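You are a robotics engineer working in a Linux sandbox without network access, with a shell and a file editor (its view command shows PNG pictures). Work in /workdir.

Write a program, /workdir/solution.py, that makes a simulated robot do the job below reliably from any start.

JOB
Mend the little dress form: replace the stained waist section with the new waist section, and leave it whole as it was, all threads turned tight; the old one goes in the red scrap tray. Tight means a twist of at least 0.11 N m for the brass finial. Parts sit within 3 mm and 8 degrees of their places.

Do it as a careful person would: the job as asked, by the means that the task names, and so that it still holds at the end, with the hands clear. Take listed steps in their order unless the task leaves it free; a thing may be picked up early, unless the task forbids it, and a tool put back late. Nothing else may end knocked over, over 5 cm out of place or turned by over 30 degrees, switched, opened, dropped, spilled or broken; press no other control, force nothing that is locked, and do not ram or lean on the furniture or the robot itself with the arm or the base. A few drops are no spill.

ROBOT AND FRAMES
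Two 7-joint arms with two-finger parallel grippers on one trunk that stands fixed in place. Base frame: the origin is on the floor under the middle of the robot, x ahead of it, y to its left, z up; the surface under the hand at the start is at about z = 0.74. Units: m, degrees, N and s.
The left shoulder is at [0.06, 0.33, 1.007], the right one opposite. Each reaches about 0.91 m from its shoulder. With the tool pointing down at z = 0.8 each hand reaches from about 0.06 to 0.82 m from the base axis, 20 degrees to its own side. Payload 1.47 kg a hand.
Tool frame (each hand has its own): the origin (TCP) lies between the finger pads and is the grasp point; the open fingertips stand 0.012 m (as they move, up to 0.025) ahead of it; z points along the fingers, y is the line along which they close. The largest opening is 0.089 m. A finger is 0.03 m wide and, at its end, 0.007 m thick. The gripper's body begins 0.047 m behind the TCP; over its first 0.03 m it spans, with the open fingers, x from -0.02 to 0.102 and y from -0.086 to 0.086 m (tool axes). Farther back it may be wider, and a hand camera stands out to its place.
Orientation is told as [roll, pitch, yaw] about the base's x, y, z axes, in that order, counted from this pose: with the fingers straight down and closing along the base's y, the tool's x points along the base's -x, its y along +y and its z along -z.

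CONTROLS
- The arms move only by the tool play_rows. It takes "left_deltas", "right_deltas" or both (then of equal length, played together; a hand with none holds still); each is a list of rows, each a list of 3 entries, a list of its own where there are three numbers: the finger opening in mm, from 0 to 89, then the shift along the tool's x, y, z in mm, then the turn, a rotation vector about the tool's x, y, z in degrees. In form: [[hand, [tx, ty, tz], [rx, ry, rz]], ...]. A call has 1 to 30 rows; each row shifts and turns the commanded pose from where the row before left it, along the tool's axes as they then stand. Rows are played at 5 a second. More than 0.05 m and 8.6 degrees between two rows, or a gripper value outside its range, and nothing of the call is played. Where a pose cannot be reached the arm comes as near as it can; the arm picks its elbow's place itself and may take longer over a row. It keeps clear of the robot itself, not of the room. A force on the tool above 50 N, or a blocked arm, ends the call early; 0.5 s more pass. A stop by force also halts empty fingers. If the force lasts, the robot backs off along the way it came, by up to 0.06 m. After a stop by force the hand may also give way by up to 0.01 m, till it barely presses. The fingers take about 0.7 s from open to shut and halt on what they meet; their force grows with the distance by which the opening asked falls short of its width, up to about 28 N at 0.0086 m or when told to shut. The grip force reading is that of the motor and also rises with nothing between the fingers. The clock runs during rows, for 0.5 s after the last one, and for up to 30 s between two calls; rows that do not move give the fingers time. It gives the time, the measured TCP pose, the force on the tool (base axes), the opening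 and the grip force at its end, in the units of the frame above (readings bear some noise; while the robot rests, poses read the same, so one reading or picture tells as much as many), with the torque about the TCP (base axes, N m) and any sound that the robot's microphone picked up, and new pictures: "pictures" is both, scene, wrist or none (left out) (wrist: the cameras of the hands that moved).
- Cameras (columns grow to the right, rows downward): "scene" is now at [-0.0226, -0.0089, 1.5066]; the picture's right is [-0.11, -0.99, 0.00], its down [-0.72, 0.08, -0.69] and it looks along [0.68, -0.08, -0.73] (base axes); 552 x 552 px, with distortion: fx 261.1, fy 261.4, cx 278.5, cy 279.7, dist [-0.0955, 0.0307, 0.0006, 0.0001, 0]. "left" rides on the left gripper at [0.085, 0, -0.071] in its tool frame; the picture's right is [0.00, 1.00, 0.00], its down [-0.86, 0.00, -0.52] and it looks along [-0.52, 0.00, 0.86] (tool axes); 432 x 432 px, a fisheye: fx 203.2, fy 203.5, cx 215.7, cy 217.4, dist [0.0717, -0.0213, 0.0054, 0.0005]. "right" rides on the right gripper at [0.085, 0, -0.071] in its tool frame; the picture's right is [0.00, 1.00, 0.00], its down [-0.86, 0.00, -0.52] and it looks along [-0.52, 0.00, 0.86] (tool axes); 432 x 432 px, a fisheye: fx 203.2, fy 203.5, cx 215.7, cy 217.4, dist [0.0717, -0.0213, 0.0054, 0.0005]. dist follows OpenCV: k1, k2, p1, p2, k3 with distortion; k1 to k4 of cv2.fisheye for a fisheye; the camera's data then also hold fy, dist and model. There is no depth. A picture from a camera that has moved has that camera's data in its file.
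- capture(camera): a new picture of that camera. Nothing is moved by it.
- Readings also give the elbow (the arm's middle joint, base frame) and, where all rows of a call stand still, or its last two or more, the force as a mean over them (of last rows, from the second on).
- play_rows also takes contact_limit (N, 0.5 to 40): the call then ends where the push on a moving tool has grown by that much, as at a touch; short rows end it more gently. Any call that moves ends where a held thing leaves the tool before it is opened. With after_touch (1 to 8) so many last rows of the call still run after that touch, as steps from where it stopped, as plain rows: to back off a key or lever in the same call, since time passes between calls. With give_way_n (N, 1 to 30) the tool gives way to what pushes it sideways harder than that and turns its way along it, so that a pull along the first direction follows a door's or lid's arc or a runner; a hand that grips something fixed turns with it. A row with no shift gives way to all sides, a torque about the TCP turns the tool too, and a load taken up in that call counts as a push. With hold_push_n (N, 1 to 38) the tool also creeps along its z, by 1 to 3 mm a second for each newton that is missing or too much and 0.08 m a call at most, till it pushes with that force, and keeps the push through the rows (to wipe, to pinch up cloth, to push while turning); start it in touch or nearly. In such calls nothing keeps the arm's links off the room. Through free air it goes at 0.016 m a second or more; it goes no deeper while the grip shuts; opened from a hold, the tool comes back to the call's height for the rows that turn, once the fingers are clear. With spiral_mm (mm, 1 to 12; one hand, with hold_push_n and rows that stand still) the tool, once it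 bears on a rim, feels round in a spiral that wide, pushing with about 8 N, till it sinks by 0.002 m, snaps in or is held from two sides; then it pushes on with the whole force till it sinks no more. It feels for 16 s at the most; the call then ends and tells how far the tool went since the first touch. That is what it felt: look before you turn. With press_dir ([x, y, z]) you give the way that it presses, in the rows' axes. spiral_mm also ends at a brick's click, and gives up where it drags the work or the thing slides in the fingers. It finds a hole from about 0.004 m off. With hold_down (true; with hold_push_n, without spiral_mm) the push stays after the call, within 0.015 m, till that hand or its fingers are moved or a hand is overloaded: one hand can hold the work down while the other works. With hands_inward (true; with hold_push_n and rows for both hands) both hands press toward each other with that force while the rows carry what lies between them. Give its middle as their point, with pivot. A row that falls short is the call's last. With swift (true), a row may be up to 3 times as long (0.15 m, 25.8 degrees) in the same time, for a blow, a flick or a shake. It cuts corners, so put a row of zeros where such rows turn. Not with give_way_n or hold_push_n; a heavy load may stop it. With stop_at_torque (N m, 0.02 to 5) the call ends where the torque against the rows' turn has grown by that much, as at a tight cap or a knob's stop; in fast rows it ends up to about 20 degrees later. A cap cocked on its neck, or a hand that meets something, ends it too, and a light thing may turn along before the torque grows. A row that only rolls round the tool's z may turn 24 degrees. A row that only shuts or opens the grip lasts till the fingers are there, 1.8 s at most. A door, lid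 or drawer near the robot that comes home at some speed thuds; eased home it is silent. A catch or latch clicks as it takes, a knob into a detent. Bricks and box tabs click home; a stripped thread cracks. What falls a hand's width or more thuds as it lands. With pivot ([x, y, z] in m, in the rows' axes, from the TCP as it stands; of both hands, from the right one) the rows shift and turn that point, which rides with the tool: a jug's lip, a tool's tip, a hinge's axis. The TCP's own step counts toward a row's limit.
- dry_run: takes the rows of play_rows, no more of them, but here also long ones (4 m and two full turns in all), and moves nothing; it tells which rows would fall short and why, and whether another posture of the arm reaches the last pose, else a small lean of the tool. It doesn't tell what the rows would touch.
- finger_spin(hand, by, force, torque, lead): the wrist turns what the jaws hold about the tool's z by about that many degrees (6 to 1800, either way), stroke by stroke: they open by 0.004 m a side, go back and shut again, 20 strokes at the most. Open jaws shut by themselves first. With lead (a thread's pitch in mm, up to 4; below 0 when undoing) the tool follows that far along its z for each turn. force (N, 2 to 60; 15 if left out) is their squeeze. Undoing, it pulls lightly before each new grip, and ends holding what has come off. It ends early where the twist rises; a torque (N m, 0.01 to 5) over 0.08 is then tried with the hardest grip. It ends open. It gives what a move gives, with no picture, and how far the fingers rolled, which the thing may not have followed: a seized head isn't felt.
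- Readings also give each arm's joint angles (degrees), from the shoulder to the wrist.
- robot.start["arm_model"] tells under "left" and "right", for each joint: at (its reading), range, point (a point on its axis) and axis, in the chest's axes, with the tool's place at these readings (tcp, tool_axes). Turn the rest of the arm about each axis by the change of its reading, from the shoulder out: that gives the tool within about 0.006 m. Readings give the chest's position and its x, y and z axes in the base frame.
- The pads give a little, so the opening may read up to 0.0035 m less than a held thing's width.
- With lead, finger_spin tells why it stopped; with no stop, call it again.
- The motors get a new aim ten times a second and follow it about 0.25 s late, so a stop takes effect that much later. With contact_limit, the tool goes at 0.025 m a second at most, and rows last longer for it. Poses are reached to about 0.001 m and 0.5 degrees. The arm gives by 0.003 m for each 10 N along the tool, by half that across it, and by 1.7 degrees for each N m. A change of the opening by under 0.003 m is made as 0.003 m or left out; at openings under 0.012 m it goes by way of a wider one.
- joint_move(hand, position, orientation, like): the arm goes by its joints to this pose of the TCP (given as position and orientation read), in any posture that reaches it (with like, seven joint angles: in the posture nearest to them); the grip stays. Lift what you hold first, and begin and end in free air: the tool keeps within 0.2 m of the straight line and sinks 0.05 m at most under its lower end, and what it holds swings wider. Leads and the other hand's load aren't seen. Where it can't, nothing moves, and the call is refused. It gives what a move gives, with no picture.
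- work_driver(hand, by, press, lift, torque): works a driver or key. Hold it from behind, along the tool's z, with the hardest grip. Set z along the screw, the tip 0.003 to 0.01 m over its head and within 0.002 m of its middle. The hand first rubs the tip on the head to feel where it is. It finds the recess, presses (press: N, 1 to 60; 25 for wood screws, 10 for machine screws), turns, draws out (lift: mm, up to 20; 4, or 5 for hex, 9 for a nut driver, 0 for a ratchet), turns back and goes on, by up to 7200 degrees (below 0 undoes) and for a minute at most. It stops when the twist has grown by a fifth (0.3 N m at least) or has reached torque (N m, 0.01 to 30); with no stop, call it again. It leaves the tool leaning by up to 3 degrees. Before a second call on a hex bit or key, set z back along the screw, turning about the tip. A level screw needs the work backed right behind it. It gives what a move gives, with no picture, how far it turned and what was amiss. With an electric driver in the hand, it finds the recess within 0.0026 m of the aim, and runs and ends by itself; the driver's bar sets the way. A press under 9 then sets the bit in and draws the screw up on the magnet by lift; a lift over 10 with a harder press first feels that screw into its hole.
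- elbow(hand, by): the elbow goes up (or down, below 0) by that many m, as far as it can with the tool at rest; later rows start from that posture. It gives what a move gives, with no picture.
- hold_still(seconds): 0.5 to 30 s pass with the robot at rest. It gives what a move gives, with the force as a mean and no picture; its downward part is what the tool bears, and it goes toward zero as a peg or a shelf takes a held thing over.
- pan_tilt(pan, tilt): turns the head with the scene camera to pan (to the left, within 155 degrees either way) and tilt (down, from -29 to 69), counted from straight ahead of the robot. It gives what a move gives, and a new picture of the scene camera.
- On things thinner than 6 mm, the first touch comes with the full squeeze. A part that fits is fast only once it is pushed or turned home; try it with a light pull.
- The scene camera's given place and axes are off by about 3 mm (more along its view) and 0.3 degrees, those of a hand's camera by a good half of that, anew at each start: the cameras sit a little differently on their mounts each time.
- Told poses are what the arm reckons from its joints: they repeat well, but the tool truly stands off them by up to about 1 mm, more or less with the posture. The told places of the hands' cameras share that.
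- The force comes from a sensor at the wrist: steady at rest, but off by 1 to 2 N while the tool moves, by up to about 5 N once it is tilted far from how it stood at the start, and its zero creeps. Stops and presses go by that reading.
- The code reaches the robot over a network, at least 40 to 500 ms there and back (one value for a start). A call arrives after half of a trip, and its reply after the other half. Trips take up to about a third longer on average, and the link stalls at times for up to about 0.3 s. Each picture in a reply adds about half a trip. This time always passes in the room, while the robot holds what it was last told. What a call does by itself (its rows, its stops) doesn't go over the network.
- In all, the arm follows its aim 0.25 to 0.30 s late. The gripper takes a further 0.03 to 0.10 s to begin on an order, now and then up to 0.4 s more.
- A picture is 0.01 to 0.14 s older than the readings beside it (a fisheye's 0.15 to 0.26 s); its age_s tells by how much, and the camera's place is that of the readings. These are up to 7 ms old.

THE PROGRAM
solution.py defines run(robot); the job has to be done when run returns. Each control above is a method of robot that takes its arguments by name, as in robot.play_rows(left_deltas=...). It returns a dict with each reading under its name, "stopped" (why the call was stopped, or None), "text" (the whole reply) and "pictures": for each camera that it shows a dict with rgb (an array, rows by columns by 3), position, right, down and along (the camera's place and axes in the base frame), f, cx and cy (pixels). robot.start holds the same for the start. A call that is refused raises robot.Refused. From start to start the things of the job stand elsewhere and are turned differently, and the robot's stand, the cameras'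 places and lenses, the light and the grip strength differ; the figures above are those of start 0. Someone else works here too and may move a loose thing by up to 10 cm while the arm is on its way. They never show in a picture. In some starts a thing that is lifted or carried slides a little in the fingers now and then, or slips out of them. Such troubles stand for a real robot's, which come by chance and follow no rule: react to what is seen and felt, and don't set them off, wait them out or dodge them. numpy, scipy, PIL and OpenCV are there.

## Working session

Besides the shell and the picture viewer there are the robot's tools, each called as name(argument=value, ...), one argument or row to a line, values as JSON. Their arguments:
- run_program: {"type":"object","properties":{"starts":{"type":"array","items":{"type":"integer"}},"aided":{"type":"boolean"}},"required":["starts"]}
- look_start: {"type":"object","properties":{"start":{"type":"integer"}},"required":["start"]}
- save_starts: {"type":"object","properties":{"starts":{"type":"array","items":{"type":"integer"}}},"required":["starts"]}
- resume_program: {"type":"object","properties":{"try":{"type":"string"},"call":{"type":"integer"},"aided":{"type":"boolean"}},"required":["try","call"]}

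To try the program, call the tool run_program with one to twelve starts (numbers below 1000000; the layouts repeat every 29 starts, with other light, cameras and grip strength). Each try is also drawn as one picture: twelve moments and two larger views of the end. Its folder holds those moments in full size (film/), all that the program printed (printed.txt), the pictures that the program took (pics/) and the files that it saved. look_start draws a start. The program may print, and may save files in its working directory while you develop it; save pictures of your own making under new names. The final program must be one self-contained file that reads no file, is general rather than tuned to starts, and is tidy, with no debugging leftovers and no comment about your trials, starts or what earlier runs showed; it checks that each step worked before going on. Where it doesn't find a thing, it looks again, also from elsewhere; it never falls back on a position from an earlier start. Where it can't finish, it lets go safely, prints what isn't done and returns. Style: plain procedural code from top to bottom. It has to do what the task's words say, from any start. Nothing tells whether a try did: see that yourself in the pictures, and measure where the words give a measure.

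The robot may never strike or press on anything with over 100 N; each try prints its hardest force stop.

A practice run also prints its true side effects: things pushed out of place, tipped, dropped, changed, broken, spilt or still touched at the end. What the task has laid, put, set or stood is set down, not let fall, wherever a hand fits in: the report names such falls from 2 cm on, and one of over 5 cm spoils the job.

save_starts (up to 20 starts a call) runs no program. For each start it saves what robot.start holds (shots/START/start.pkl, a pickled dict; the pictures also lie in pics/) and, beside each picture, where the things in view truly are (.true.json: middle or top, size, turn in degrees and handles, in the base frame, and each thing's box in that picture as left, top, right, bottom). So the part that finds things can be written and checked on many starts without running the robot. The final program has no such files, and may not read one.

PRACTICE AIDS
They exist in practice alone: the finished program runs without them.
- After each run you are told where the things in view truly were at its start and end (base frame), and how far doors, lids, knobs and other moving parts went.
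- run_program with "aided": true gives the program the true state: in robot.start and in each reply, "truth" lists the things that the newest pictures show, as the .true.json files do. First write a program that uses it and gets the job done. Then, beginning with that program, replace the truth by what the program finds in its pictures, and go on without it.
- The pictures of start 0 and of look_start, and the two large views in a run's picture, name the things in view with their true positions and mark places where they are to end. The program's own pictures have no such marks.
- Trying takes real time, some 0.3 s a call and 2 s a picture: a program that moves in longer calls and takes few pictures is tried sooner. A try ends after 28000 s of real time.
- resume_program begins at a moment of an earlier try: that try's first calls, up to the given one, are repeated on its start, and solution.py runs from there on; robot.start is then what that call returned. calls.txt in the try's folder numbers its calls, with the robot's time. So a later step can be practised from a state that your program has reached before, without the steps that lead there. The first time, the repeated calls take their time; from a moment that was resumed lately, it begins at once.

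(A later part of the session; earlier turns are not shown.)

```bash
cd /workdir && ls && ls dev && wc -l dev/main.py && sed -n 1,420p dev/main.py
```

```text
__pycache__
dev
pics
runs
shots
solution.py
start0
tmp
a1.py
a2.py
base.py
build.py
calib.py
db.py
dbg.py
e1.py
e10.py
e11.py
e2.py
e3.py
e4.py
e5.py
e6.py
e7.py
e8.py
e9.py
ed.py
ev.py
geo.py
kin.py
layouts.pkl
logs.py
main.py
mkdb.py
mkdb2.py
mont.py
res.py
see.py
sol.py
x1.py
x2.py
1314 dev/main.py
"""Mend the little dress form.

The finial is unscrewed, the parts above the waist are lifted off the post and laid in a row,
the stained waist goes to the red tray, and the form is built up again on the new waist.
Everything is found with the hand cameras, by fitting the parts' outlines to the pictures.

A hand pose is (position, heading, tilt): the fingers point down at tilt 0 and lean towards
the heading as the tilt grows. A part's pose is (middle of its underside, axes).
"""
import cv2
import numpy as np
from scipy.ndimage import gaussian_filter1d
from scipy.spatial import cKDTree
from scipy.spatial.transform import Rotation

# Heights in m.
TABLE = 0.74
TRAY_FLOOR = 0.744
BODY_BASE = 0.795
BAR_TOP = 0.967
STUD_TOP = 0.981
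THREAD_LENGTH = 0.006
SEAT = {'finial': 0.969, 'neck': 0.949, 'shoulder': 0.927, 'chest': 0.905, 'bust': 0.883,
        'rib': 0.861, 'old waist': 0.839, 'new waist': 0.839}
UPPER_PARTS = ['finial', 'neck', 'shoulder', 'chest', 'bust', 'rib']
ROUND_PARTS = ['finial', 'neck']

# Shapes in mm. The body: height, half length, depth to the front, depth to the back.
BODY = [(0, 41.8, 26.2, 28.8), (11, 43, 26.3, 32.3), (22, 42.8, 26.4, 31.3), (33, 38.9, 25.3, 27.8),
        (44, 33.2, 23.2, 23.8), (55, 31.6, 22.1, 22), (66, 31.4, 22.5, 21.5), (77, 33.9, 23.8, 21.6),
        (88, 36.7, 29.2, 23.7), (99, 38, 33.5, 23.8), (110, 39.2, 32.1, 24.7), (121, 40, 27, 24.7),
        (132, 43, 22.8, 24), (138, 46.3, 20.6, 22.6), (143, 44.6, 19.2, 20.6), (148, 35, 17.6, 18.1),
        (154, 18.6, 14.4, 14.9)]
FINIAL = [(0, 13.4), (17.2, 13.45), (21, 6), (22, 5), (27.7, 7.6), (31.2, 5), (34, 2.3)]
NECK = [(0, 14.1), (10, 14.1), (20, 14.1)]

# Colours after white balance: warmth, greenness and how far each may stray.
COLOUR = {'cream': (0.42, 0.075, 0.2, 0.055), 'brown': (0.65, -0.055, 0.4, 0.06),
          'brass': (1.4, 0.35, 0.6, 0.17), 'red': (1.1, -0.5, 0.5, 0.25),
          'green': (-0.08, 0.17, 0.15, 0.09), 'grey': (0, 0, 0.14, 0.06)}

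# How freely a fit may shift (m) and turn (rad) a shape, about the base's axes.
STANDING = (0.02, 0.02, 1e-4, 1e-4, 1e-4, 0.4)
LEVEL = (0.01, 0.01, 0.003, 1e-4, 1e-4, 0.4)
NEAR_BY = (0.002, 0.002, 0.001, 0.03, 0.03, 0.07)
ANY_WAY = (0.01, 0.01, 0.005, 0.15, 0.15, 0.15)
GOOD_FIT = 0.5

CELL = 0.0025
GRID = np.stack(np.meshgrid(np.arange(0.1, 0.95, CELL), np.arange(-0.6, 0.7, CELL), 0, indexing='ij'), -1)[:, :, 0]

SIDE = {'left': 1, 'right': -1}
SIDE_TILT = 60
SAFE_HEIGHT = 1.05
ROW = {'finial': 0.565, 'neck': 0.495, 'shoulder': 0.41, 'chest': 0.3, 'bust': 0.195, 'rib': 0.095,
       'old waist': 0, 'new waist': 0}
TIGHT = 0.14    # N m, the least twist that is accepted for the finial
FIRM = 0.21     # N m, the twist that is aimed at
TRIES = 6

READING = {}    # the robot's newest readings
GRIP = {}       # hand: the opening asked for, mm
LENS = {}       # hand: white balance and mounting error of its camera
HELD = {}       # hand: name of the part it carries, and that part's pose in the tool's axes
PLACE = {}      # name: pose of a part that is off the form, as last seen
FORM = {}       # the form's pose, the parts on it and what is known of its post
BENCH = {}      # trays, free surface, the row and the hands' tasks


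class Unfinished(Exception):
    """The job cannot go on."""


class Lost(Exception):
    """The part is not where it should be and has to be looked for."""


def up(height):
    return np.array([0, 0, height])


def at_height(point, height):
    return np.array([point[0], point[1], height])


def towards(heading):
    return np.array([np.cos(np.radians(heading)), np.sin(np.radians(heading)), 0])


def bearing(vector):
    return np.degrees(np.arctan2(vector[1], vector[0]))


def wrap(angle):
    return (angle + 180) % 360 - 180


def apart(a, b):
    return np.linalg.norm(np.asarray(a)[..., :2] - np.asarray(b)[..., :2], axis=-1)


def turned(yaw, pitch=0):
    return Rotation.from_euler('yz', [pitch, yaw], degrees=True).as_matrix()


# ---------------------------------------------------------------- shapes

def ring(height, half, front, back, squareness):
    angle = np.linspace(0, 2 * np.pi, 48, endpoint=False)
    x, y = (np.sign(v) * np.abs(v) ** (2 / squareness) for v in (np.cos(angle), np.sin(angle)))
    return np.stack([half * x, np.where(y < 0, front, back) * y, np.full(48, height)], 1) / 1000


def body_rings(low, high):
    """The body's outlines between two heights, measured from the lower one."""
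    low, high = (round((height - BODY_BASE) * 1000) for height in (low, high))
    return np.array([ring(z - low, *size, 2.35) for z, *size in BODY if low <= z <= high])


def shape_of(name):
    if name == 'finial':
        rings, hole, colour = np.array([ring(z, r, r, r, 2) for z, r in FINIAL]), None, 'brass'
    elif name == 'neck':
        rings, hole, colour = np.array([ring(z, r, r, r, 2) for z, r in NECK]), ring(0, 8, 8, 8, 2), 'brown'
    else:
        rings, hole, colour = body_rings(SEAT[name], SEAT[name] + 0.022), ring(0, 7, 3.6, 3.6, 20), 'cream'
    front, back = rings[..., 1].min(), rings[..., 1].max()
    return {'rings': rings, 'hole': hole, 'colour': colour, 'height': rings[..., 2].max(),
            'width': (back - front) * 1000, 'middle': (back + front) / 2}


SHAPE = {name: shape_of(name) for name in SEAT}


def body_up_to(height):
    return {'rings': body_rings(BODY_BASE, height), 'hole': None, 'colour': 'cream'}


def centre_of(name, pose):
    return pose[0] + pose[1] @ [0, SHAPE[name]['middle'], SHAPE[name]['height'] / 2]


def points_of(name, pose):
    return SHAPE[name]['rings'].reshape(-1, 3) @ pose[1].T + pose[0]


# ---------------------------------------------------------------- pictures

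def project(view, points):
    offset = points - view['position']
    x, y, z = offset @ view['right'], offset @ view['down'], offset @ view['along']
    radius = np.hypot(x, y) + 1e-12
    angle = np.arctan2(radius, z)
    scale = angle * np.polyval([*view['dist'][3::-1], 1], angle ** 2) / radius
    return np.stack([view['cx'] + view['f'] * x * scale, view['cy'] + view['fy'] * y * scale], -1)


def sample(view, pixels):
    pixels = pixels.astype(np.float32)
    return cv2.remap(view['rgb'], pixels[..., 0], pixels[..., 1], cv2.INTER_LINEAR)


def from_above(view, height):
    return sample(view, project(view, GRID + up(height)))


def chroma(rgb):
    red, green, blue = np.moveaxis(np.log(rgb + 8), -1, 0)
    return red - blue, green - (red + blue) / 2


def likeness(rgb, colour):
    warmth, greenness = chroma(rgb)
    warm, green, warm_spread, green_spread = COLOUR[colour]
    return 1 / (1 + (((warmth - warm) / warm_spread) ** 2 + ((greenness - green) / green_spread) ** 2) ** 2 / 2)


def smooth(image, size):
    return cv2.blur(np.float32(image), (int(size / CELL) | 1,) * 2)


def camera_axes(view):
    return np.array([view['right'], view['down'], view['along']])


def view_of(picture, hand):
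    """A picture with its highlights spread out and the grey table as white."""
    view = {key: np.array(picture[key], float)
            for key in ('position', 'right', 'down', 'along', 'f', 'fy', 'cx', 'cy', 'dist')}
    rgb = np.float32(picture['rgb'])
    view['rgb'] = rgb + np.float32(0.013) * np.maximum(rgb - 190, 0) ** 2
    if hand not in LENS:
        rgb = from_above(view, TABLE)[(abs(GRID[..., 0] - 0.42) < 0.12) & (abs(GRID[..., 1]) < 0.45)]
        warmth, greenness = chroma(rgb)
        grey = np.median(rgb[(abs(warmth) < 0.3) & (abs(greenness) < 0.08) & (rgb.mean(1) > 70)], 0)
        LENS[hand] = {'white': grey.mean() / grey, 'shift': np.zeros(3), 'checks': 0}
    view['rgb'] *= LENS[hand]['white']
    view['position'] += LENS[hand]['shift'] @ camera_axes(view)
    return view


def outline(view, rings, count):
    """Pixels round the outline of a stack of rings, their outward normals and their places in space."""
    pixels = project(view, rings)
    corner, zoom = pixels.min((0, 1)), 400 / np.ptp(pixels, axis=(0, 1)).max()
    drawn = np.round((pixels - corner) * zoom + 2).astype(np.int32)
    mask = np.zeros((405, 405), np.uint8)
    for k in range(max(1, len(drawn) - 1)):
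        cv2.fillConvexPoly(mask, cv2.convexHull(drawn[k:k + 2].reshape(-1, 2)), 1)
    line = max(cv2.findContours(mask, cv2.RETR_EXTERNAL, cv2.CHAIN_APPROX_NONE)[0], key=len)[:, 0].astype(float)
    chosen = np.linspace(0, len(line), count, endpoint=False).astype(int)
    tangent = gaussian_filter1d(line, 6, 0, order=1, mode='wrap')[chosen]
    normal = tangent[:, ::-1] * [-1, 1] / (np.linalg.norm(tangent, axis=1, keepdims=True) + 1e-9)
    line = (gaussian_filter1d(line, 3, 0, mode='wrap')[chosen] - 2) / zoom + corner
    return line, normal, rings.reshape(-1, 3)[cKDTree(pixels.reshape(-1, 2)).query(line)[1]]


def find_edges(view, line, normal, reach, colour, contrast):
    """How far along each normal the colour ends, and how sure that is."""
    steps = np.arange(-reach - 2.5, reach + 2.6, 0.5)
    rgb = sample(view, line[:, None] + steps[:, None] * normal[:, None])
    like = likeness(gaussian_filter1d(rgb, 1, 1), colour)
    slope = gaussian_filter1d(rgb, 1.4, 1, order=1) * 4 / (rgb.mean((1, 2), keepdims=True) + 15)
    red, green, blue = np.moveaxis(slope, -1, 0)
    strength = np.sqrt(slope.mean(2) ** 2 + 4 * (red - blue) ** 2 + 4 * (2 * green - red - blue) ** 2)
    before, here, after = strength[:, 4:-6], strength[:, 5:-5], strength[:, 6:-4]
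    merit = (here >= before) * (here > after) * here / (here + 0.25)
    merit *= (like[:, :-10] + 0.1) * (1.15 - contrast * like[:, 10:])
    best = np.arange(len(line)), (merit / (1 + (steps[5:-5] / (0.7 * reach)) ** 2)).argmax(1)
    between = (before - after)[best] / np.minimum((before - 2 * here + after)[best], -1e-6) / 4
    return steps[best[1] + 5] + np.clip(between, -0.3, 0.3), np.minimum(merit[best] / 0.4, 1)


def pull_to_edges(view, shape, pose, freedom, with_hole, shares):
    """Move a shape towards the edges that lie within these shares of its size, step by step."""
    position, axes = pose
    freedom, total = np.array(freedom), np.zeros(6)
    size = np.ptp(project(view, shape['rings'] @ axes.T + position), axis=(0, 1)).max()
    for share in shares:
        reach = float(np.clip(round(share * size), 2, 16))
        line, normal, places = outline(view, shape['rings'] @ axes.T + position, 100)
        found = [(normal, places, *find_edges(view, line, normal, reach, shape['colour'], 1))]
        if with_hole and shape['hole'] is not None and share <= 0.03 and abs(axes[2, 2]) > 0.7:
            rim = shape['hole'] + up(shape['height'] * (axes[2, 2] > 0))
            line, normal, places = outline(view, rim[None] @ axes.T + position, 24)
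            found.append((-normal, places, *find_edges(view, line, -normal, reach, shape['colour'], 0.15)))
        normal, places, offset, sureness = map(np.concatenate, zip(*found))
        basis = np.eye(3)[:, None]
        motions = np.concatenate([basis + 0 * places, np.cross(basis, places - position)]) * 1e-5
        effect = ((project(view, places + motions) - project(view, places)) * normal).sum(2).T * 1e5 * freedom
        step = np.zeros(6)
        for spread in (reach / 2, reach / 4, max(reach / 6, 0.4)):
            weighted = effect.T * sureness / (1 + ((offset - effect @ step) / spread) ** 2)
            step = np.linalg.solve(weighted @ effect + 2 * np.eye(6), weighted @ offset - 2 * total)
        total += step
        position = position + (step * freedom)[:3]
        axes = Rotation.from_rotvec((step * freedom)[3:]).as_matrix() @ axes
    return (position, axes), np.mean(sureness / (1 + ((offset - effect @ step) / 0.8) ** 2))


def best_of(fits):
    return max(fits, key=lambda result: result[1], default=(None, 0))


def fit(view, shape, pose, freedom, with_hole=True):
    """Move a shape till its outline lies on the picture's edges. Gives the pose and a quality from 0 to 1."""
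    shares = (0.15, 0.11, 0.08, 0.05, 0.03, 0.02, 0.015, 0.015)
    return best_of(pull_to_edges(view, shape, pose, freedom, with_hole, shares[first:]) for first in (0, 4))


def stripe_vote(view, name, pose):
    """Only a section's front has a black stripe: 1 if the side in view agrees, -1 if not, 0 if neither shows."""
    girth, brim = SHAPE[name]['rings'][[1, 2 if pose[1][2, 2] > 0 else 0]]
    for face in (-1, 1):
        depth = (face * girth[:, 1]).max()
        overhang = (face * brim[:, 1]).max() - depth
        spots = np.array([[x, face * depth, girth[0, 2]] for x in np.linspace(-0.01, 0.01, 9)]) @ pose[1].T + pose[0]
        sight = view['position'] - spots[4]
        if overhang < 0.003 and face * pose[1][:, 1] @ sight > 0.4 * np.linalg.norm(sight):
            shade = sample(view, project(view, spots)[None])[0].mean(1)
            return -face if shade[3:6].min() < 0.65 * min(shade[0], shade[-1]) else face
    return 0


def floor_at(point):
    in_tray = apart(point, BENCH['tray']) < 0.075 or apart(point, BENCH['spares']) < 0.07
    return TRAY_FLOOR if in_tray else TABLE


def resting_poses(name, centre):
    """The ways in which a part can lie with its centre at this place."""
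    if name in ROUND_PARTS:
        ways = [turned(BENCH['row yaw'])] + [turned(yaw, 90) for yaw in range(0, 360, 30)]
    else:
        ways = [turned(yaw, pitch) for yaw in range(0, 360, 30) for pitch in (0, 180)]
    for axes in ways:
        pose = (np.zeros(3), axes)
        yield at_height(centre - centre_of(name, pose), floor_at(centre) - points_of(name, pose)[:, 2].min()), axes


def colour_patches(view, name):
    """For each cell of the table, how much of a patch as wide as the part has its colour. The form is left out."""
    like = likeness(from_above(view, TABLE + 0.018), SHAPE[name]['colour'])
    for height in np.arange(BODY_BASE - 0.02, body_top() + 0.01, 0.02):
        share = (height - TABLE - 0.018) / (view['position'][2] - TABLE - 0.018)
        like *= apart(GRID + share * (view['position'] - GRID), FORM['pose'][0]) > 0.046
    return smooth(like * BENCH['top'], SHAPE[name]['width'] / 1000)


def spot_part(view, name, near, radius):
    """Fit the part to the patches of its colour on the table, the best fit first."""
    shape = SHAPE[name]
    like = colour_patches(view, name) * (apart(GRID, near) < radius)
    for other, pose in PLACE.items():
        if other != name and SHAPE[other]['colour'] == shape['colour']:
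            like *= apart(GRID, pose[0]) > 0.035
    found = []
    while like.max() > 0.35 and len(found) < 5:
        peak = GRID[np.unravel_index(like.argmax(), like.shape)]
        patch = (apart(GRID, peak) < 0.03) & (like > 0.8 * like.max())
        fits = [fit(view, shape, pose, LEVEL) for pose in resting_poses(name, GRID[patch].mean(0))]
        if name not in ROUND_PARTS:
            fits = [(pose, quality + 0.1 * min(stripe_vote(view, name, pose), 0) + 0.02 * (pose[1][2, 2] - 1))
                    for pose, quality in fits]
        found.append(best_of(fits))
        like *= apart(GRID, peak) > 0.05
    return sorted(found, key=lambda result: -result[1])


def spot_form(views):
    """The dark round foot with the cream body over it."""
    span = np.arange(-30, 31) * CELL
    radius = np.hypot(*np.meshgrid(span, span))
    inside, outside = abs(radius - 0.052) < 0.006, abs(radius - 0.068) < 0.006
    template = np.float32(outside / outside.sum() - inside / inside.sum())
    score = 0
    for view in views:
        rim = cv2.filter2D(np.log(from_above(view, TABLE + 0.004).mean(2) + 30), -1, template)
        cream = smooth(likeness(from_above(view, BODY_BASE + 0.02), 'cream'), 0.06)
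        score = score + np.maximum(rim, 0) * (cream + 0.1) * (GRID[..., 0] > 0.3)
    return GRID[np.unravel_index(score.argmax(), score.shape)] + up(BODY_BASE) if score.max() > 0.1 else None


def spot_tray(views):
    """The corners of the red tray's rim."""
    red = np.max([likeness(from_above(view, TABLE + 0.02), 'red') for view in views], 0) > 0.5
    count, labels, stats, _ = cv2.connectedComponentsWithStats(np.uint8(red))
    for k in 1 + np.argsort(-stats[1:, cv2.CC_STAT_AREA])[:2]:
        box = cv2.minAreaRect(np.float32(GRID[labels == k][:, :2]))
        if abs(min(box[1]) - 0.132) < 0.015 and abs(max(box[1]) - 0.152) < 0.015:
            return cv2.boxPoints(box).astype(float)
    return None


def map_table(views):
    """Where the table top is, and where it is bare."""
    bare = 0
    for view in views:
        rgb = from_above(view, TABLE)
        lit = rgb.mean(2) > 0.4 * np.percentile(rgb.mean(2), 75)
        bare = np.maximum(bare, lit * (likeness(rgb, 'grey') + likeness(rgb, 'green') > 0.5))
    BENCH['bare'] = smooth(bare, 0.03) > 0.8
    off_table = (BENCH['bare'][:, abs(GRID[0, :, 1]) < 0.3].mean(1) < 0.5) & (GRID[:, 0, 0] < 0.4)
    BENCH['edge'] = GRID[off_table, 0, 0].max(initial=0.19) - 0.008
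    BENCH['top'] = GRID[..., 0] > BENCH['edge']
    BENCH['bare'] &= BENCH['top']


# ---------------------------------------------------------------- room for the hand

def tool_axes(heading, tilt):
    return turned(heading, -tilt) @ np.diag([1, -1, -1])


def cells(points):
    return np.clip(np.round((points[..., :2] - GRID[0, 0, :2]) / CELL).astype(int), 0, np.array(GRID.shape[:2]) - 1)


def height_map(without=None):
    """How high the things on the table stand, with a margin round them."""
    heights = np.where(~BENCH['bare'] & (GRID[..., 0] > BENCH['edge'] + 0.2), TABLE + 0.06, 0).astype(np.float32)
    heights[(apart(GRID, BENCH['tray']) < 0.12) | (apart(GRID, BENCH['spares']) < 0.1)] = 0
    cv2.polylines(heights, [cells(BENCH['rim'])[:, ::-1].astype(np.int32)], True, TABLE + 0.025, 2)
    for name, pose in PLACE.items():
        if name != without:
            points = points_of(name, pose)
            cv2.fillConvexPoly(heights, cv2.convexHull(cells(points)[:, ::-1].astype(np.int32)), points[:, 2].max())
    distance = apart(GRID, FORM['pose'][0])
    heights[distance < 0.1] = np.minimum(heights[distance < 0.1], TABLE + 0.025)
    heights[distance < 0.058] = SEAT['neck'] + 0.008
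    heights[distance < 0.025] = 1.012
    return cv2.dilate(heights, np.ones((3, 3)))


def hand_points(opening):
    """Points that fill the fingers, the gripper's body, the camera and the wrist, in the tool's axes."""
    half = opening / 2000
    boxes = [((-0.015, 0.015), (half, half + 0.01), (0, 0.02)), ((-0.015, 0.015), (half, half + 0.02), (-0.045, 0)),
             ((-0.02, 0.02), (0, 0.086), (-0.08, -0.047)), ((0.02, 0.11), (0, 0.035), (-0.11, -0.068)),
             ((-0.058, 0.04), (0, 0.04), (-0.12, -0.084)), ((-0.05, 0.05), (0, 0.05), (-0.3, -0.12))]
    points = np.vstack([np.stack(np.meshgrid(*(np.linspace(a, b, int((b - a) / 0.012) + 2) for a, b in box)), -1)
                        .reshape(-1, 3) for box in boxes])
    return np.vstack([points, points * [1, -1, 1]])


def is_clear(heights, points, poses):
    for position, heading, tilt in poses:
        placed = points @ tool_axes(heading, tilt).T + position
        if np.any(placed[:, 2] < heights[tuple(cells(placed).T)]):
            return False
    return True


def bulk(hand, opening):
    points = hand_points(opening)
    return np.vstack([points, points_of(*HELD[hand])]) if hand in HELD else points


# ---------------------------------------------------------------- moving
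```

```bash
cd /workdir && sed -n 420,880p dev/main.py
```

```text
def within_wrist(hand, heading):
    """The heading, counted within the one turn that this wrist can make."""
    return wrap(heading + 40 * SIDE[hand]) - 40 * SIDE[hand]


def measured_axes(hand):
    return Rotation.from_euler('xyz', READING[hand + '_orientation'], degrees=True).as_matrix() @ np.diag([-1, 1, -1])


def hand_pose(hand):
    axes = measured_axes(hand)
    heading = within_wrist(hand, bearing(axes[:, 1]) + 90)
    tilt = np.degrees(np.arctan2(axes[:, 2] @ towards(heading), -axes[2, 2]))
    return np.array(READING[hand + '_position']), heading, tilt


def raised(pose, height):
    return pose[0] + up(height), pose[1], pose[2]


def poses_along(start, path, step, turn):
    poses = []
    for goal in path:
        swing = np.hypot(goal[1] - start[1], goal[2] - start[2])
        count = int(max(np.linalg.norm(goal[0] - start[0]) / step, swing / turn)) + 1
        poses += [tuple(a + (b - a) * k / count for a, b in zip(start, goal)) for k in range(1, count + 1)]
        start = goal
    return poses


def rows_along(hand, path, step, turn):
    position, axes, rows = hand_pose(hand)[0], measured_axes(hand), []
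    for goal, heading, tilt in poses_along(hand_pose(hand), path, step, turn):
        goal_axes = tool_axes(heading, tilt)
        rows.append([GRIP[hand], (axes.T @ (goal - position) * 1000).tolist(),
                     Rotation.from_matrix(axes.T @ goal_axes).as_rotvec(degrees=True).tolist()])
        position, axes = goal, goal_axes
    return rows


def still(hand, count=1):
    return [[GRIP[hand], [0, 0, 0], [0, 0, 0]]] * count


def gap(hand):
    return READING[hand + '_finger_gap'] * 1000


def play(robot, hand, rows, **options):
    """Play rows; True if nothing stopped them. Raises Lost when a carried part leaves the fingers."""
    for first in range(0, len(rows), 30):
        READING.update(robot.play_rows(**{hand + '_deltas': rows[first:first + 30]}, **options))
        record(hand, options)  #DBG
        if hand in HELD and (gap(hand) < GRIP[hand] + 5 or 'left the tool' in str(READING['stopped'])):
            say('SLIP', HELD[hand][0], state(hand), loud=True)  #DBG
            del HELD[hand]
            raise Lost
        if READING['stopped']:
            return False
    return True


def move(robot, hand, *path, step=0.04, **options):
    """Go through these poses in straight lines; True if the last one is reached."""
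    unhindered = play(robot, hand, rows_along(hand, path, step, 7), **options)
    if unhindered and np.linalg.norm(hand_pose(hand)[0] - path[-1][0]) > 0.008: say('SHORT', path[-1], state(hand), loud=True)  #DBG
    return unhindered and np.linalg.norm(hand_pose(hand)[0] - path[-1][0]) < 0.008


def rise(robot, hand, height):
    move(robot, hand, raised(hand_pose(hand), height), step=0.02)


def rise_to(robot, hand, height):
    if hand_pose(hand)[0][2] < height - 0.002:
        rise(robot, hand, height - hand_pose(hand)[0][2])


def settle(robot, hand, pose):
    for _ in range(3):
        if np.linalg.norm(hand_pose(hand)[0] - pose[0]) > 0.0006 or abs(hand_pose(hand)[1] - pose[1]) > 1:
            move(robot, hand, pose, step=0.01)


def set_grip(robot, hand, opening):
    GRIP[hand] = float(min(opening, 89))
    play(robot, hand, still(hand))


def route(hand, goal):
    """The lowest way to the goal that keeps the hand and its load off the things on the table."""
    start, heights, points = hand_pose(hand), height_map(), bulk(hand, max(gap(hand), GRIP[hand]))
    points = np.vstack([points, points + measured_axes(hand).T @ up(-0.01)])
    if is_clear(heights, points, poses_along(start, [goal], 0.015, 5)):
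        return [goal]
    for level in (0.85, 0.95, SAFE_HEIGHT):
        first, last = (raised(pose, max(level - pose[0][2], 0)) for pose in (start, goal))
        if is_clear(heights, points, poses_along(first, [last], 0.015, 5)):
            break
    return [first, last, goal]


def go_to(robot, hand, goal, *onward):
    """Go to the goal if it and the onward poses are in reach from the arm's posture; True once there."""
    way = route(hand, goal)
    try:
        trial = robot.dry_run(**{hand + '_deltas': rows_along(hand, [*way, *onward], 0.25, 40)})
    except robot.Refused:
        return False
    if 'every row is in reach' not in trial['text']:
        return False
    there = move(robot, hand, *way)
    if READING['stopped']:
        say('KNOCK', READING['stopped'], state(hand), loud=True)  #DBG
        rise(robot, hand, 0.06)
        BENCH['knocks'] += 1
        if BENCH['knocks'] > 2:
            raise Unfinished(f'the {hand} arm keeps meeting something')
    return there


def rest(robot, hand):
    """Take the hand up and to its own side, out of the other's way, and unwind the arm if need be."""
    position, heading = np.array([0.27, 0.45 * SIDE[hand], 1.27]), -130 * SIDE[hand]
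    there = np.linalg.norm(hand_pose(hand)[0] - position) < 0.02 or go_to(robot, hand, (position, heading, 0))
    if not there or READING[hand + '_joint angles'][5] < 0:
        rise_to(robot, hand, 1.17)
        if hand_pose(hand)[0][2] < 1.12:
            move(robot, hand, (position, *hand_pose(hand)[1:]))
        say('UNWIND', state(hand), READING[hand + '_joint angles'], loud=True)  #DBG
        if hand_pose(hand)[0][2] < 1.08:
            raise Unfinished(f'the {hand} arm cannot get clear of the table')
        READING.update(robot.joint_move(hand=hand, position=position.tolist(), orientation=[0, 0, wrap(heading + 180)],
                                        like=robot.start[hand + '_joint angles']))
        record(hand, {})  #DBG


def travel(robot, hand, goal, *onward):
    """Go to the goal with the other hand out of the way, an empty hand also by way of its resting place."""
    if any(abs(heading + 40 * SIDE[hand]) > 165 for _, heading, _ in (goal, *onward)):
        return False
    rest(robot, 'left' if hand == 'right' else 'right')
    if go_to(robot, hand, goal, *onward):
        return True
    if hand in HELD:
        return False
    rest(robot, hand)
    return go_to(robot, hand, goal, *onward)


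def look(robot, hand):
    play(robot, hand, still(hand), pictures='wrist')
    return view_of(READING['pictures'][hand], hand)


# ---------------------------------------------------------------- finding things

def hand_for(point):
    return 'left' if point[1] > 0 else 'right'


def overviews(robot, near):
    """Pictures of the table from one high place after another, the nearest first."""
    places = sorted([(0.42, 0.05, 0), (0.42, 0.3, 0), (0.42, -0.2, 0)], key=lambda place: apart(place, near))
    for x, y, tilt in places + [(0.5, 0.15, -15), (0.36, -0.05, 20)]:
        hand = next(iter(HELD), hand_for((x, y)))
        if travel(robot, hand, (np.array([x, y, 1.09]), -170 * SIDE[hand], tilt)):
            yield look(robot, hand)


def survey(robot):
    """Find the form, the trays and the free part of the table."""
    views = [view_of(robot.start['pictures'][hand], hand) for hand in SIDE]
    for shift in ([0.05, 0.08, 0], [-0.08, 0.05, 0.03], [0.1, -0.08, 0], None):
        centre, rim = spot_form(views), spot_tray(views)
        if centre is not None and rim is not None:
            break
        if shift is None:
            raise Unfinished('the dress form or the red tray is not to be seen')
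        position, heading, tilt = hand_pose('left')
        move(robot, 'left', (position + shift, heading, tilt))
        views.append(look(robot, 'left'))
    map_table(views)
    FORM.update(pose=(centre, turned(-90)), parts=['old waist', *UPPER_PARTS[::-1]], bias=[])
    BENCH.update(rim=rim, tray=rim.mean(0), spares=centre, turner=hand_for(centre), knocks=0)
    green = np.max([smooth(likeness(from_above(view, TABLE + 0.008), 'green'), 0.11) for view in views], 0)
    score = green * np.max([colour_patches(view, 'new waist') for view in views], 0)
    BENCH['spares'] = GRID[np.unravel_index(score.argmax(), score.shape)]
    say('survey', centre, BENCH['tray'], BENCH['spares'], BENCH['edge'])  #DBG


def body_top():
    return min(SEAT['neck'], SEAT[FORM['parts'][-1]] + 0.022) if FORM['parts'] else SEAT['new waist']


def see_form(view, afresh=False):
    """Update the form's pose from a picture; False if it does not show."""
    shape = body_up_to(body_top())
    pose, quality = fit(view, shape, FORM['pose'], STANDING)
    if afresh or quality < 0.6:
        centres = [centre for centre in (pose[0], spot_form([view])) if centre is not None]
        yaws = bearing(FORM['pose'][1][:, 0]) + (np.arange(0, 360, 30) if afresh else np.array([-25, 0, 25]))
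        pose, quality = best_of(fit(view, shape, (centre, turned(yaw)), STANDING) for centre in centres for yaw in yaws)
    say('form', pose[0], round(bearing(pose[1][:, 0]), 1), 'q%.2f' % quality, true('form', pose))  #DBG
    if quality > 0.4:
        FORM['pose'] = pose
    return quality > 0.4


def watch_form(robot, hand, viewpoint, afresh=False):
    """Go to the pose that viewpoint() gives and look at the form, till it is seen to stand still there."""
    elsewhere = overviews(robot, FORM['pose'][0])
    for _ in range(TRIES):
        before = FORM['pose']
        if not travel(robot, hand, viewpoint()):
            rest(robot, hand)
            continue
        view = look(robot, hand)
        if not see_form(view, afresh):
            if not any(see_form(other, afresh) for other in elsewhere):
                break
        elif apart(before[0], FORM['pose'][0]) < 0.008 and before[1][:, 0] @ FORM['pose'][1][:, 0] > 0.995:
            return view
    raise Unfinished('the dress form is not to be seen standing')


def plan_row():
    """Choose the hand that carries the parts and the line on the table where they wait."""
    yaw = bearing(FORM['pose'][1][:, 0])
    hand = 'left' if wrap(2 * yaw + 184) > 0 else 'right'
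    x = min(FORM['pose'][0][0] - 0.15, BENCH['tray'][0] - 0.16, 0.37)
    BENCH.update({'carrier': hand, 'row x': max(x, 0.32, BENCH['edge'] + 0.07), 'row yaw': 90 * np.sign(yaw),
                  'turn': 0 if yaw * SIDE[hand] < 0 else 180})
    say('row', BENCH['carrier'], BENCH['turner'], BENCH['row x'])  #DBG


def grip_on(hand, name, pose, heading, tilt):
    """The hand pose that takes an upright part, with the finger tips just above its underside."""
    lean = np.radians(tilt)
    height = 0.0247 * np.cos(lean) + 0.015 * abs(np.sin(lean)) + 0.0012
    position = at_height(centre_of(name, pose), pose[0][2] + height) - 0.0115 * np.sin(lean) * towards(heading)
    return position, within_wrist(hand, heading), tilt


def side_grip(name, pose):
    return grip_on(BENCH['carrier'], name, pose, bearing(pose[1][:, 0]) + BENCH['turn'], SIDE_TILT)


def on_post(height):
    return at_height(FORM['pose'][0], height), FORM['pose'][1]


def loose_seat(name):
    """The height to which the part slides down the post."""
    return SEAT[name] + THREAD_LENGTH * (name == 'finial')


def over_post():
    position, heading, tilt = side_grip('neck', on_post(1.018))
    return position - 0.03 * towards(heading), heading, tilt


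def beside_post():
    """From here the form shows past a part in the hand."""
    position, heading, tilt = side_grip('neck', on_post(STUD_TOP + 0.008))
    return position - 0.09 * towards(heading) - [0.11, 0, 0], heading, tilt


def height_on_post(view, name):
    """The height of the part's underside if it is on the post, else None."""
    seat, scores = loose_seat(name), {}
    for height in [seat] + [height for height in (BAR_TOP, STUD_TOP) if height > seat]:
        expected, gain = on_post(height), 0
        if height == seat and name not in ROUND_PARTS:
            without, with_it = (fit(view, body_up_to(top), FORM['pose'], STANDING) for top in (seat, seat + 0.022))
            expected, gain = (at_height(with_it[0][0], seat), with_it[0][1]), with_it[1] - without[1]
        pose, quality = fit(view, SHAPE[name], expected, NEAR_BY, with_hole=False)
        scores[height] = quality + gain - 40 * np.linalg.norm(pose[0] - expected[0])
    say('on post', name, {h: round(q, 2) for h, q in scores.items()})  #DBG
    return max(scores, key=scores.get) if max(scores.values()) > 0.41 else None


def check_post(robot, name):
    """Look whether the part is on the post, and note how high."""
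    if name in FORM['parts']:
        FORM['parts'].remove(name)
    FORM['height'] = height_on_post(watch_form(robot, BENCH['carrier'], beside_post), name)
    if FORM['height'] is not None:
        FORM['parts'].append(name)
    return FORM['height'] is not None


def look_at_front(robot, pose):
    """A close, slanting picture of a part on the table: of its front if there is room, else of another side."""
    hand = hand_for(pose[0])
    GRIP[hand] = 89.0
    front = bearing(-pose[1][:, 1])
    for heading in (front, front + 180, front + 25, front - 25, -170 * SIDE[hand], -90 * SIDE[hand]):
        for height, distance in ((0.87, 0.06), (0.95, 0.11), (SAFE_HEIGHT, 0.17)):
            viewpoint = at_height(pose[0] + distance * towards(heading), height), within_wrist(hand, heading), 0
            if is_clear(height_map(), hand_points(89), [raised(viewpoint, -0.02)]) and travel(robot, hand, viewpoint):
                return look(robot, hand)
    return None


def inspect(robot, name, pose):
    """Look whether the part lies about here, and look again till its stripe tells which way round."""
    PLACE.pop(name, None)
    for _ in range(3):
        view = look_at_front(robot, pose)
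        pose, quality = best_of(spot_part(view, name, pose[0], 0.06) if view else ())
        say('inspect', name, describe(pose), 'q%.2f' % quality, pose and stripe_vote(view, name, pose), true(name, pose))  #DBG
        if quality < GOOD_FIT:
            break
        PLACE[name] = pose
        if name in ROUND_PARTS or stripe_vote(view, name, pose) > 0:
            break
    return name in PLACE


def search(robot, name, near):
    """Look over the table for a part, from one place after another."""
    PLACE.pop(name, None)
    for view in overviews(robot, near):
        found = spot_part(view, name, near, 0.55)
        say('search', name, [(describe(pose), round(quality, 2)) for pose, quality in found])  #DBG
        if any(quality > 0.35 and inspect(robot, name, pose) for pose, quality in found[:2]):
            return
    raise Unfinished(f'the {name} is not to be found')


def follow(view, name):
    """Update a part's place from a close picture; gives how far it has moved."""
    before = PLACE[name]
    pose, quality = fit(view, SHAPE[name], before, LEVEL)
    if quality < GOOD_FIT:
        pose, quality = best_of(spot_part(view, name, before[0], 0.14))
        if quality > GOOD_FIT and name not in ROUND_PARTS and pose[1][:, 0] @ before[1][:, 0] < 0.5:
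            quality = 0
    say('follow', name, describe(pose), 'q%.2f' % quality, true(name, pose))  #DBG
    if quality < GOOD_FIT:
        raise Lost
    PLACE[name] = at_height(pose[0], pose[0][2] + floor_at(pose[0]) - points_of(name, pose)[:, 2].min()), pose[1]
    return apart(centre_of(name, pose), centre_of(name, before))


def check_camera(view, hand, name):
    """A section on the table stands at a known height: correct the camera's place by it."""
    if name in UPPER_PARTS and name not in ROUND_PARTS and LENS[hand]['checks'] < 4:
        error = fit(view, SHAPE[name], PLACE[name], LEVEL)[0][0][2] - PLACE[name][0][2]
        LENS[hand]['checks'] += 1
        LENS[hand]['shift'] = LENS[hand]['shift'] - camera_axes(view) @ up(error / LENS[hand]['checks'])
        say('lens', LENS[hand]['shift'] * 1000)  #DBG


def held_pose(hand):
    position, axes = HELD[hand][1]
    return hand_pose(hand)[0] + measured_axes(hand) @ position, measured_axes(hand) @ axes


def hold(hand, name, pose):
    axes = measured_axes(hand)
    HELD[hand] = name, (axes.T @ (pose[0] - hand_pose(hand)[0]), axes.T @ pose[1])


def see_held(view, hand):
    """Measure how the part sits in the fingers; False if that does not show."""
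    name, expected = HELD[hand][0], held_pose(hand)
    ahead = 0.008 * towards(hand_pose(hand)[1])
    starts = [(expected[0] + shift, expected[1]) for shift in (0, ahead, -ahead, up(-0.008))]
    pose, quality = best_of(fit(view, SHAPE[name], start, ANY_WAY) for start in starts)
    lean = np.degrees(np.arccos(min(pose[1][2, 2], 1)))  #DBG
    if name in ROUND_PARTS:
        pose = pose[0], Rotation.align_vectors([pose[1][:, 2]], [expected[1][:, 2]])[0].as_matrix() @ expected[1]
    if pose[1][2, 2] > np.cos(np.radians(13 if name in ROUND_PARTS else 6)):
        level = turned(bearing(pose[1][:, 0]))
        position = fit(view, SHAPE[name], (pose[0], level), LEVEL)[0][0]
        has_slid = abs(position[2] - expected[0][2]) > 0.004
        pose = position if has_slid else at_height(position, expected[0][2]), level
    say('held', name, 'moved', ((pose[0] - expected[0]) * 1000).round(1), 'lean %.1f q%.2f' % (lean, quality), true(name, pose))  #DBG
    if quality > 0.35:
        hold(hand, name, pose)
    return quality > 0.35


# ---------------------------------------------------------------- handling the parts

def opening_for(name):
    return min(SHAPE[name]['width'] + 25, 89.0)


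def close_on(robot, hand, name, pose):
    """Shut the fingers; True if what they meet is as wide as the part."""
    width = SHAPE[name]['width']
    set_grip(robot, hand, max(width - 16, 13))
    say('grip', name, state(hand))  #DBG
    if abs(gap(hand) - width) > 5:
        set_grip(robot, hand, opening_for(name))
        return False
    hold(hand, name, pose)
    return True


def release(robot, hand):
    name = HELD.pop(hand)[0]
    set_grip(robot, hand, opening_for(name))


def carrying_to(hand, goal, heading, tilt):
    """The hand pose that brings the held part's underside to the goal."""
    return goal - tool_axes(heading, tilt) @ HELD[hand][1][0], heading, tilt


def lowered_to(hand, point, heading, tilt):
    """The hand pose that rests the held part on the table with its centre over the point."""
    name, (position, axes) = HELD[hand]
    pose = tool_axes(heading, tilt) @ position, tool_axes(heading, tilt) @ axes
    lowest = points_of(name, pose)[:, 2].min()
    return at_height(point - centre_of(name, pose), floor_at(point) - lowest), heading, tilt


def row_poses(hand, tilt):
    """Hand poses that lay the held part on bare table, the nearest to its place in the row first."""
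    name, (_, axes) = HELD[hand]
    side = SIDE[BENCH['carrier']]
    heading = within_wrist(hand, BENCH['row yaw'] - bearing(tool_axes(0, tilt) @ axes[:, 1]) + 90)
    headings = [-90 * SIDE[hand], -30 * SIDE[hand]] if name in ROUND_PARTS or tilt > 70 else [heading]
    slot = np.array([BENCH['row x'], 0.035 + side * (0.145 - ROW[name]), 0])
    shifts = [np.array([x, y, 0]) for x in (0, 0.04, -0.03, 0.08) for y in np.arange(-0.4, 0.41, 0.025)]
    bare, heights = smooth(BENCH['bare'], 0.08) > 0.9, height_map()
    later_grip = side_grip(name, (up(TABLE), turned(BENCH['row yaw'])))
    for shift in sorted(shifts, key=np.linalg.norm):
        point = slot + shift
        if (bare[tuple(cells(point))] and floor_at(point) == TABLE and heights[apart(GRID, point) < 0.035].max() == 0
                and is_clear(heights, hand_points(opening_for(name)), [(later_grip[0] + point, *later_grip[1:])])):
            yield from (lowered_to(hand, point, heading, tilt) for heading in headings)


def tray_poses(hand, tilt):
    """Hand poses that lay the held part in the middle of the red tray."""
    for swing in (0, -15, 15, -30, 30, -45, 45, 60, -60, 90, -90, 120, -120):
        yield lowered_to(hand, BENCH['tray'] @ np.eye(2, 3), (-45 if hand == 'left' else 70) + swing, tilt)


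def set_down(robot, hand, poses):
    """Lower the held part at the first of these hand poses that is free, till it touches, and let go."""
    name, heights, tried = HELD[hand][0], height_map(), []
    for pose in poses:
        if len(tried) == TRIES:
            break
        if any(apart(pose[0], other[0]) < 0.05 for other in tried):
            continue
        if is_clear(heights, bulk(hand, opening_for(name)), [pose]) and travel(robot, hand, raised(pose, 0.04), pose):
            move(robot, hand, raised(pose, -0.008), step=0.004, contact_limit=2.5)
            say('down', name, round((hand_pose(hand)[0][2] - pose[0][2]) * 1000, 1), state(hand))  #DBG
            if hand_pose(hand)[0][2] < pose[0][2] + 0.015:
                rise(robot, hand, 0.0005)
                PLACE[name] = held_pose(hand)
                release(robot, hand)
                rise(robot, hand, 0.06)
```

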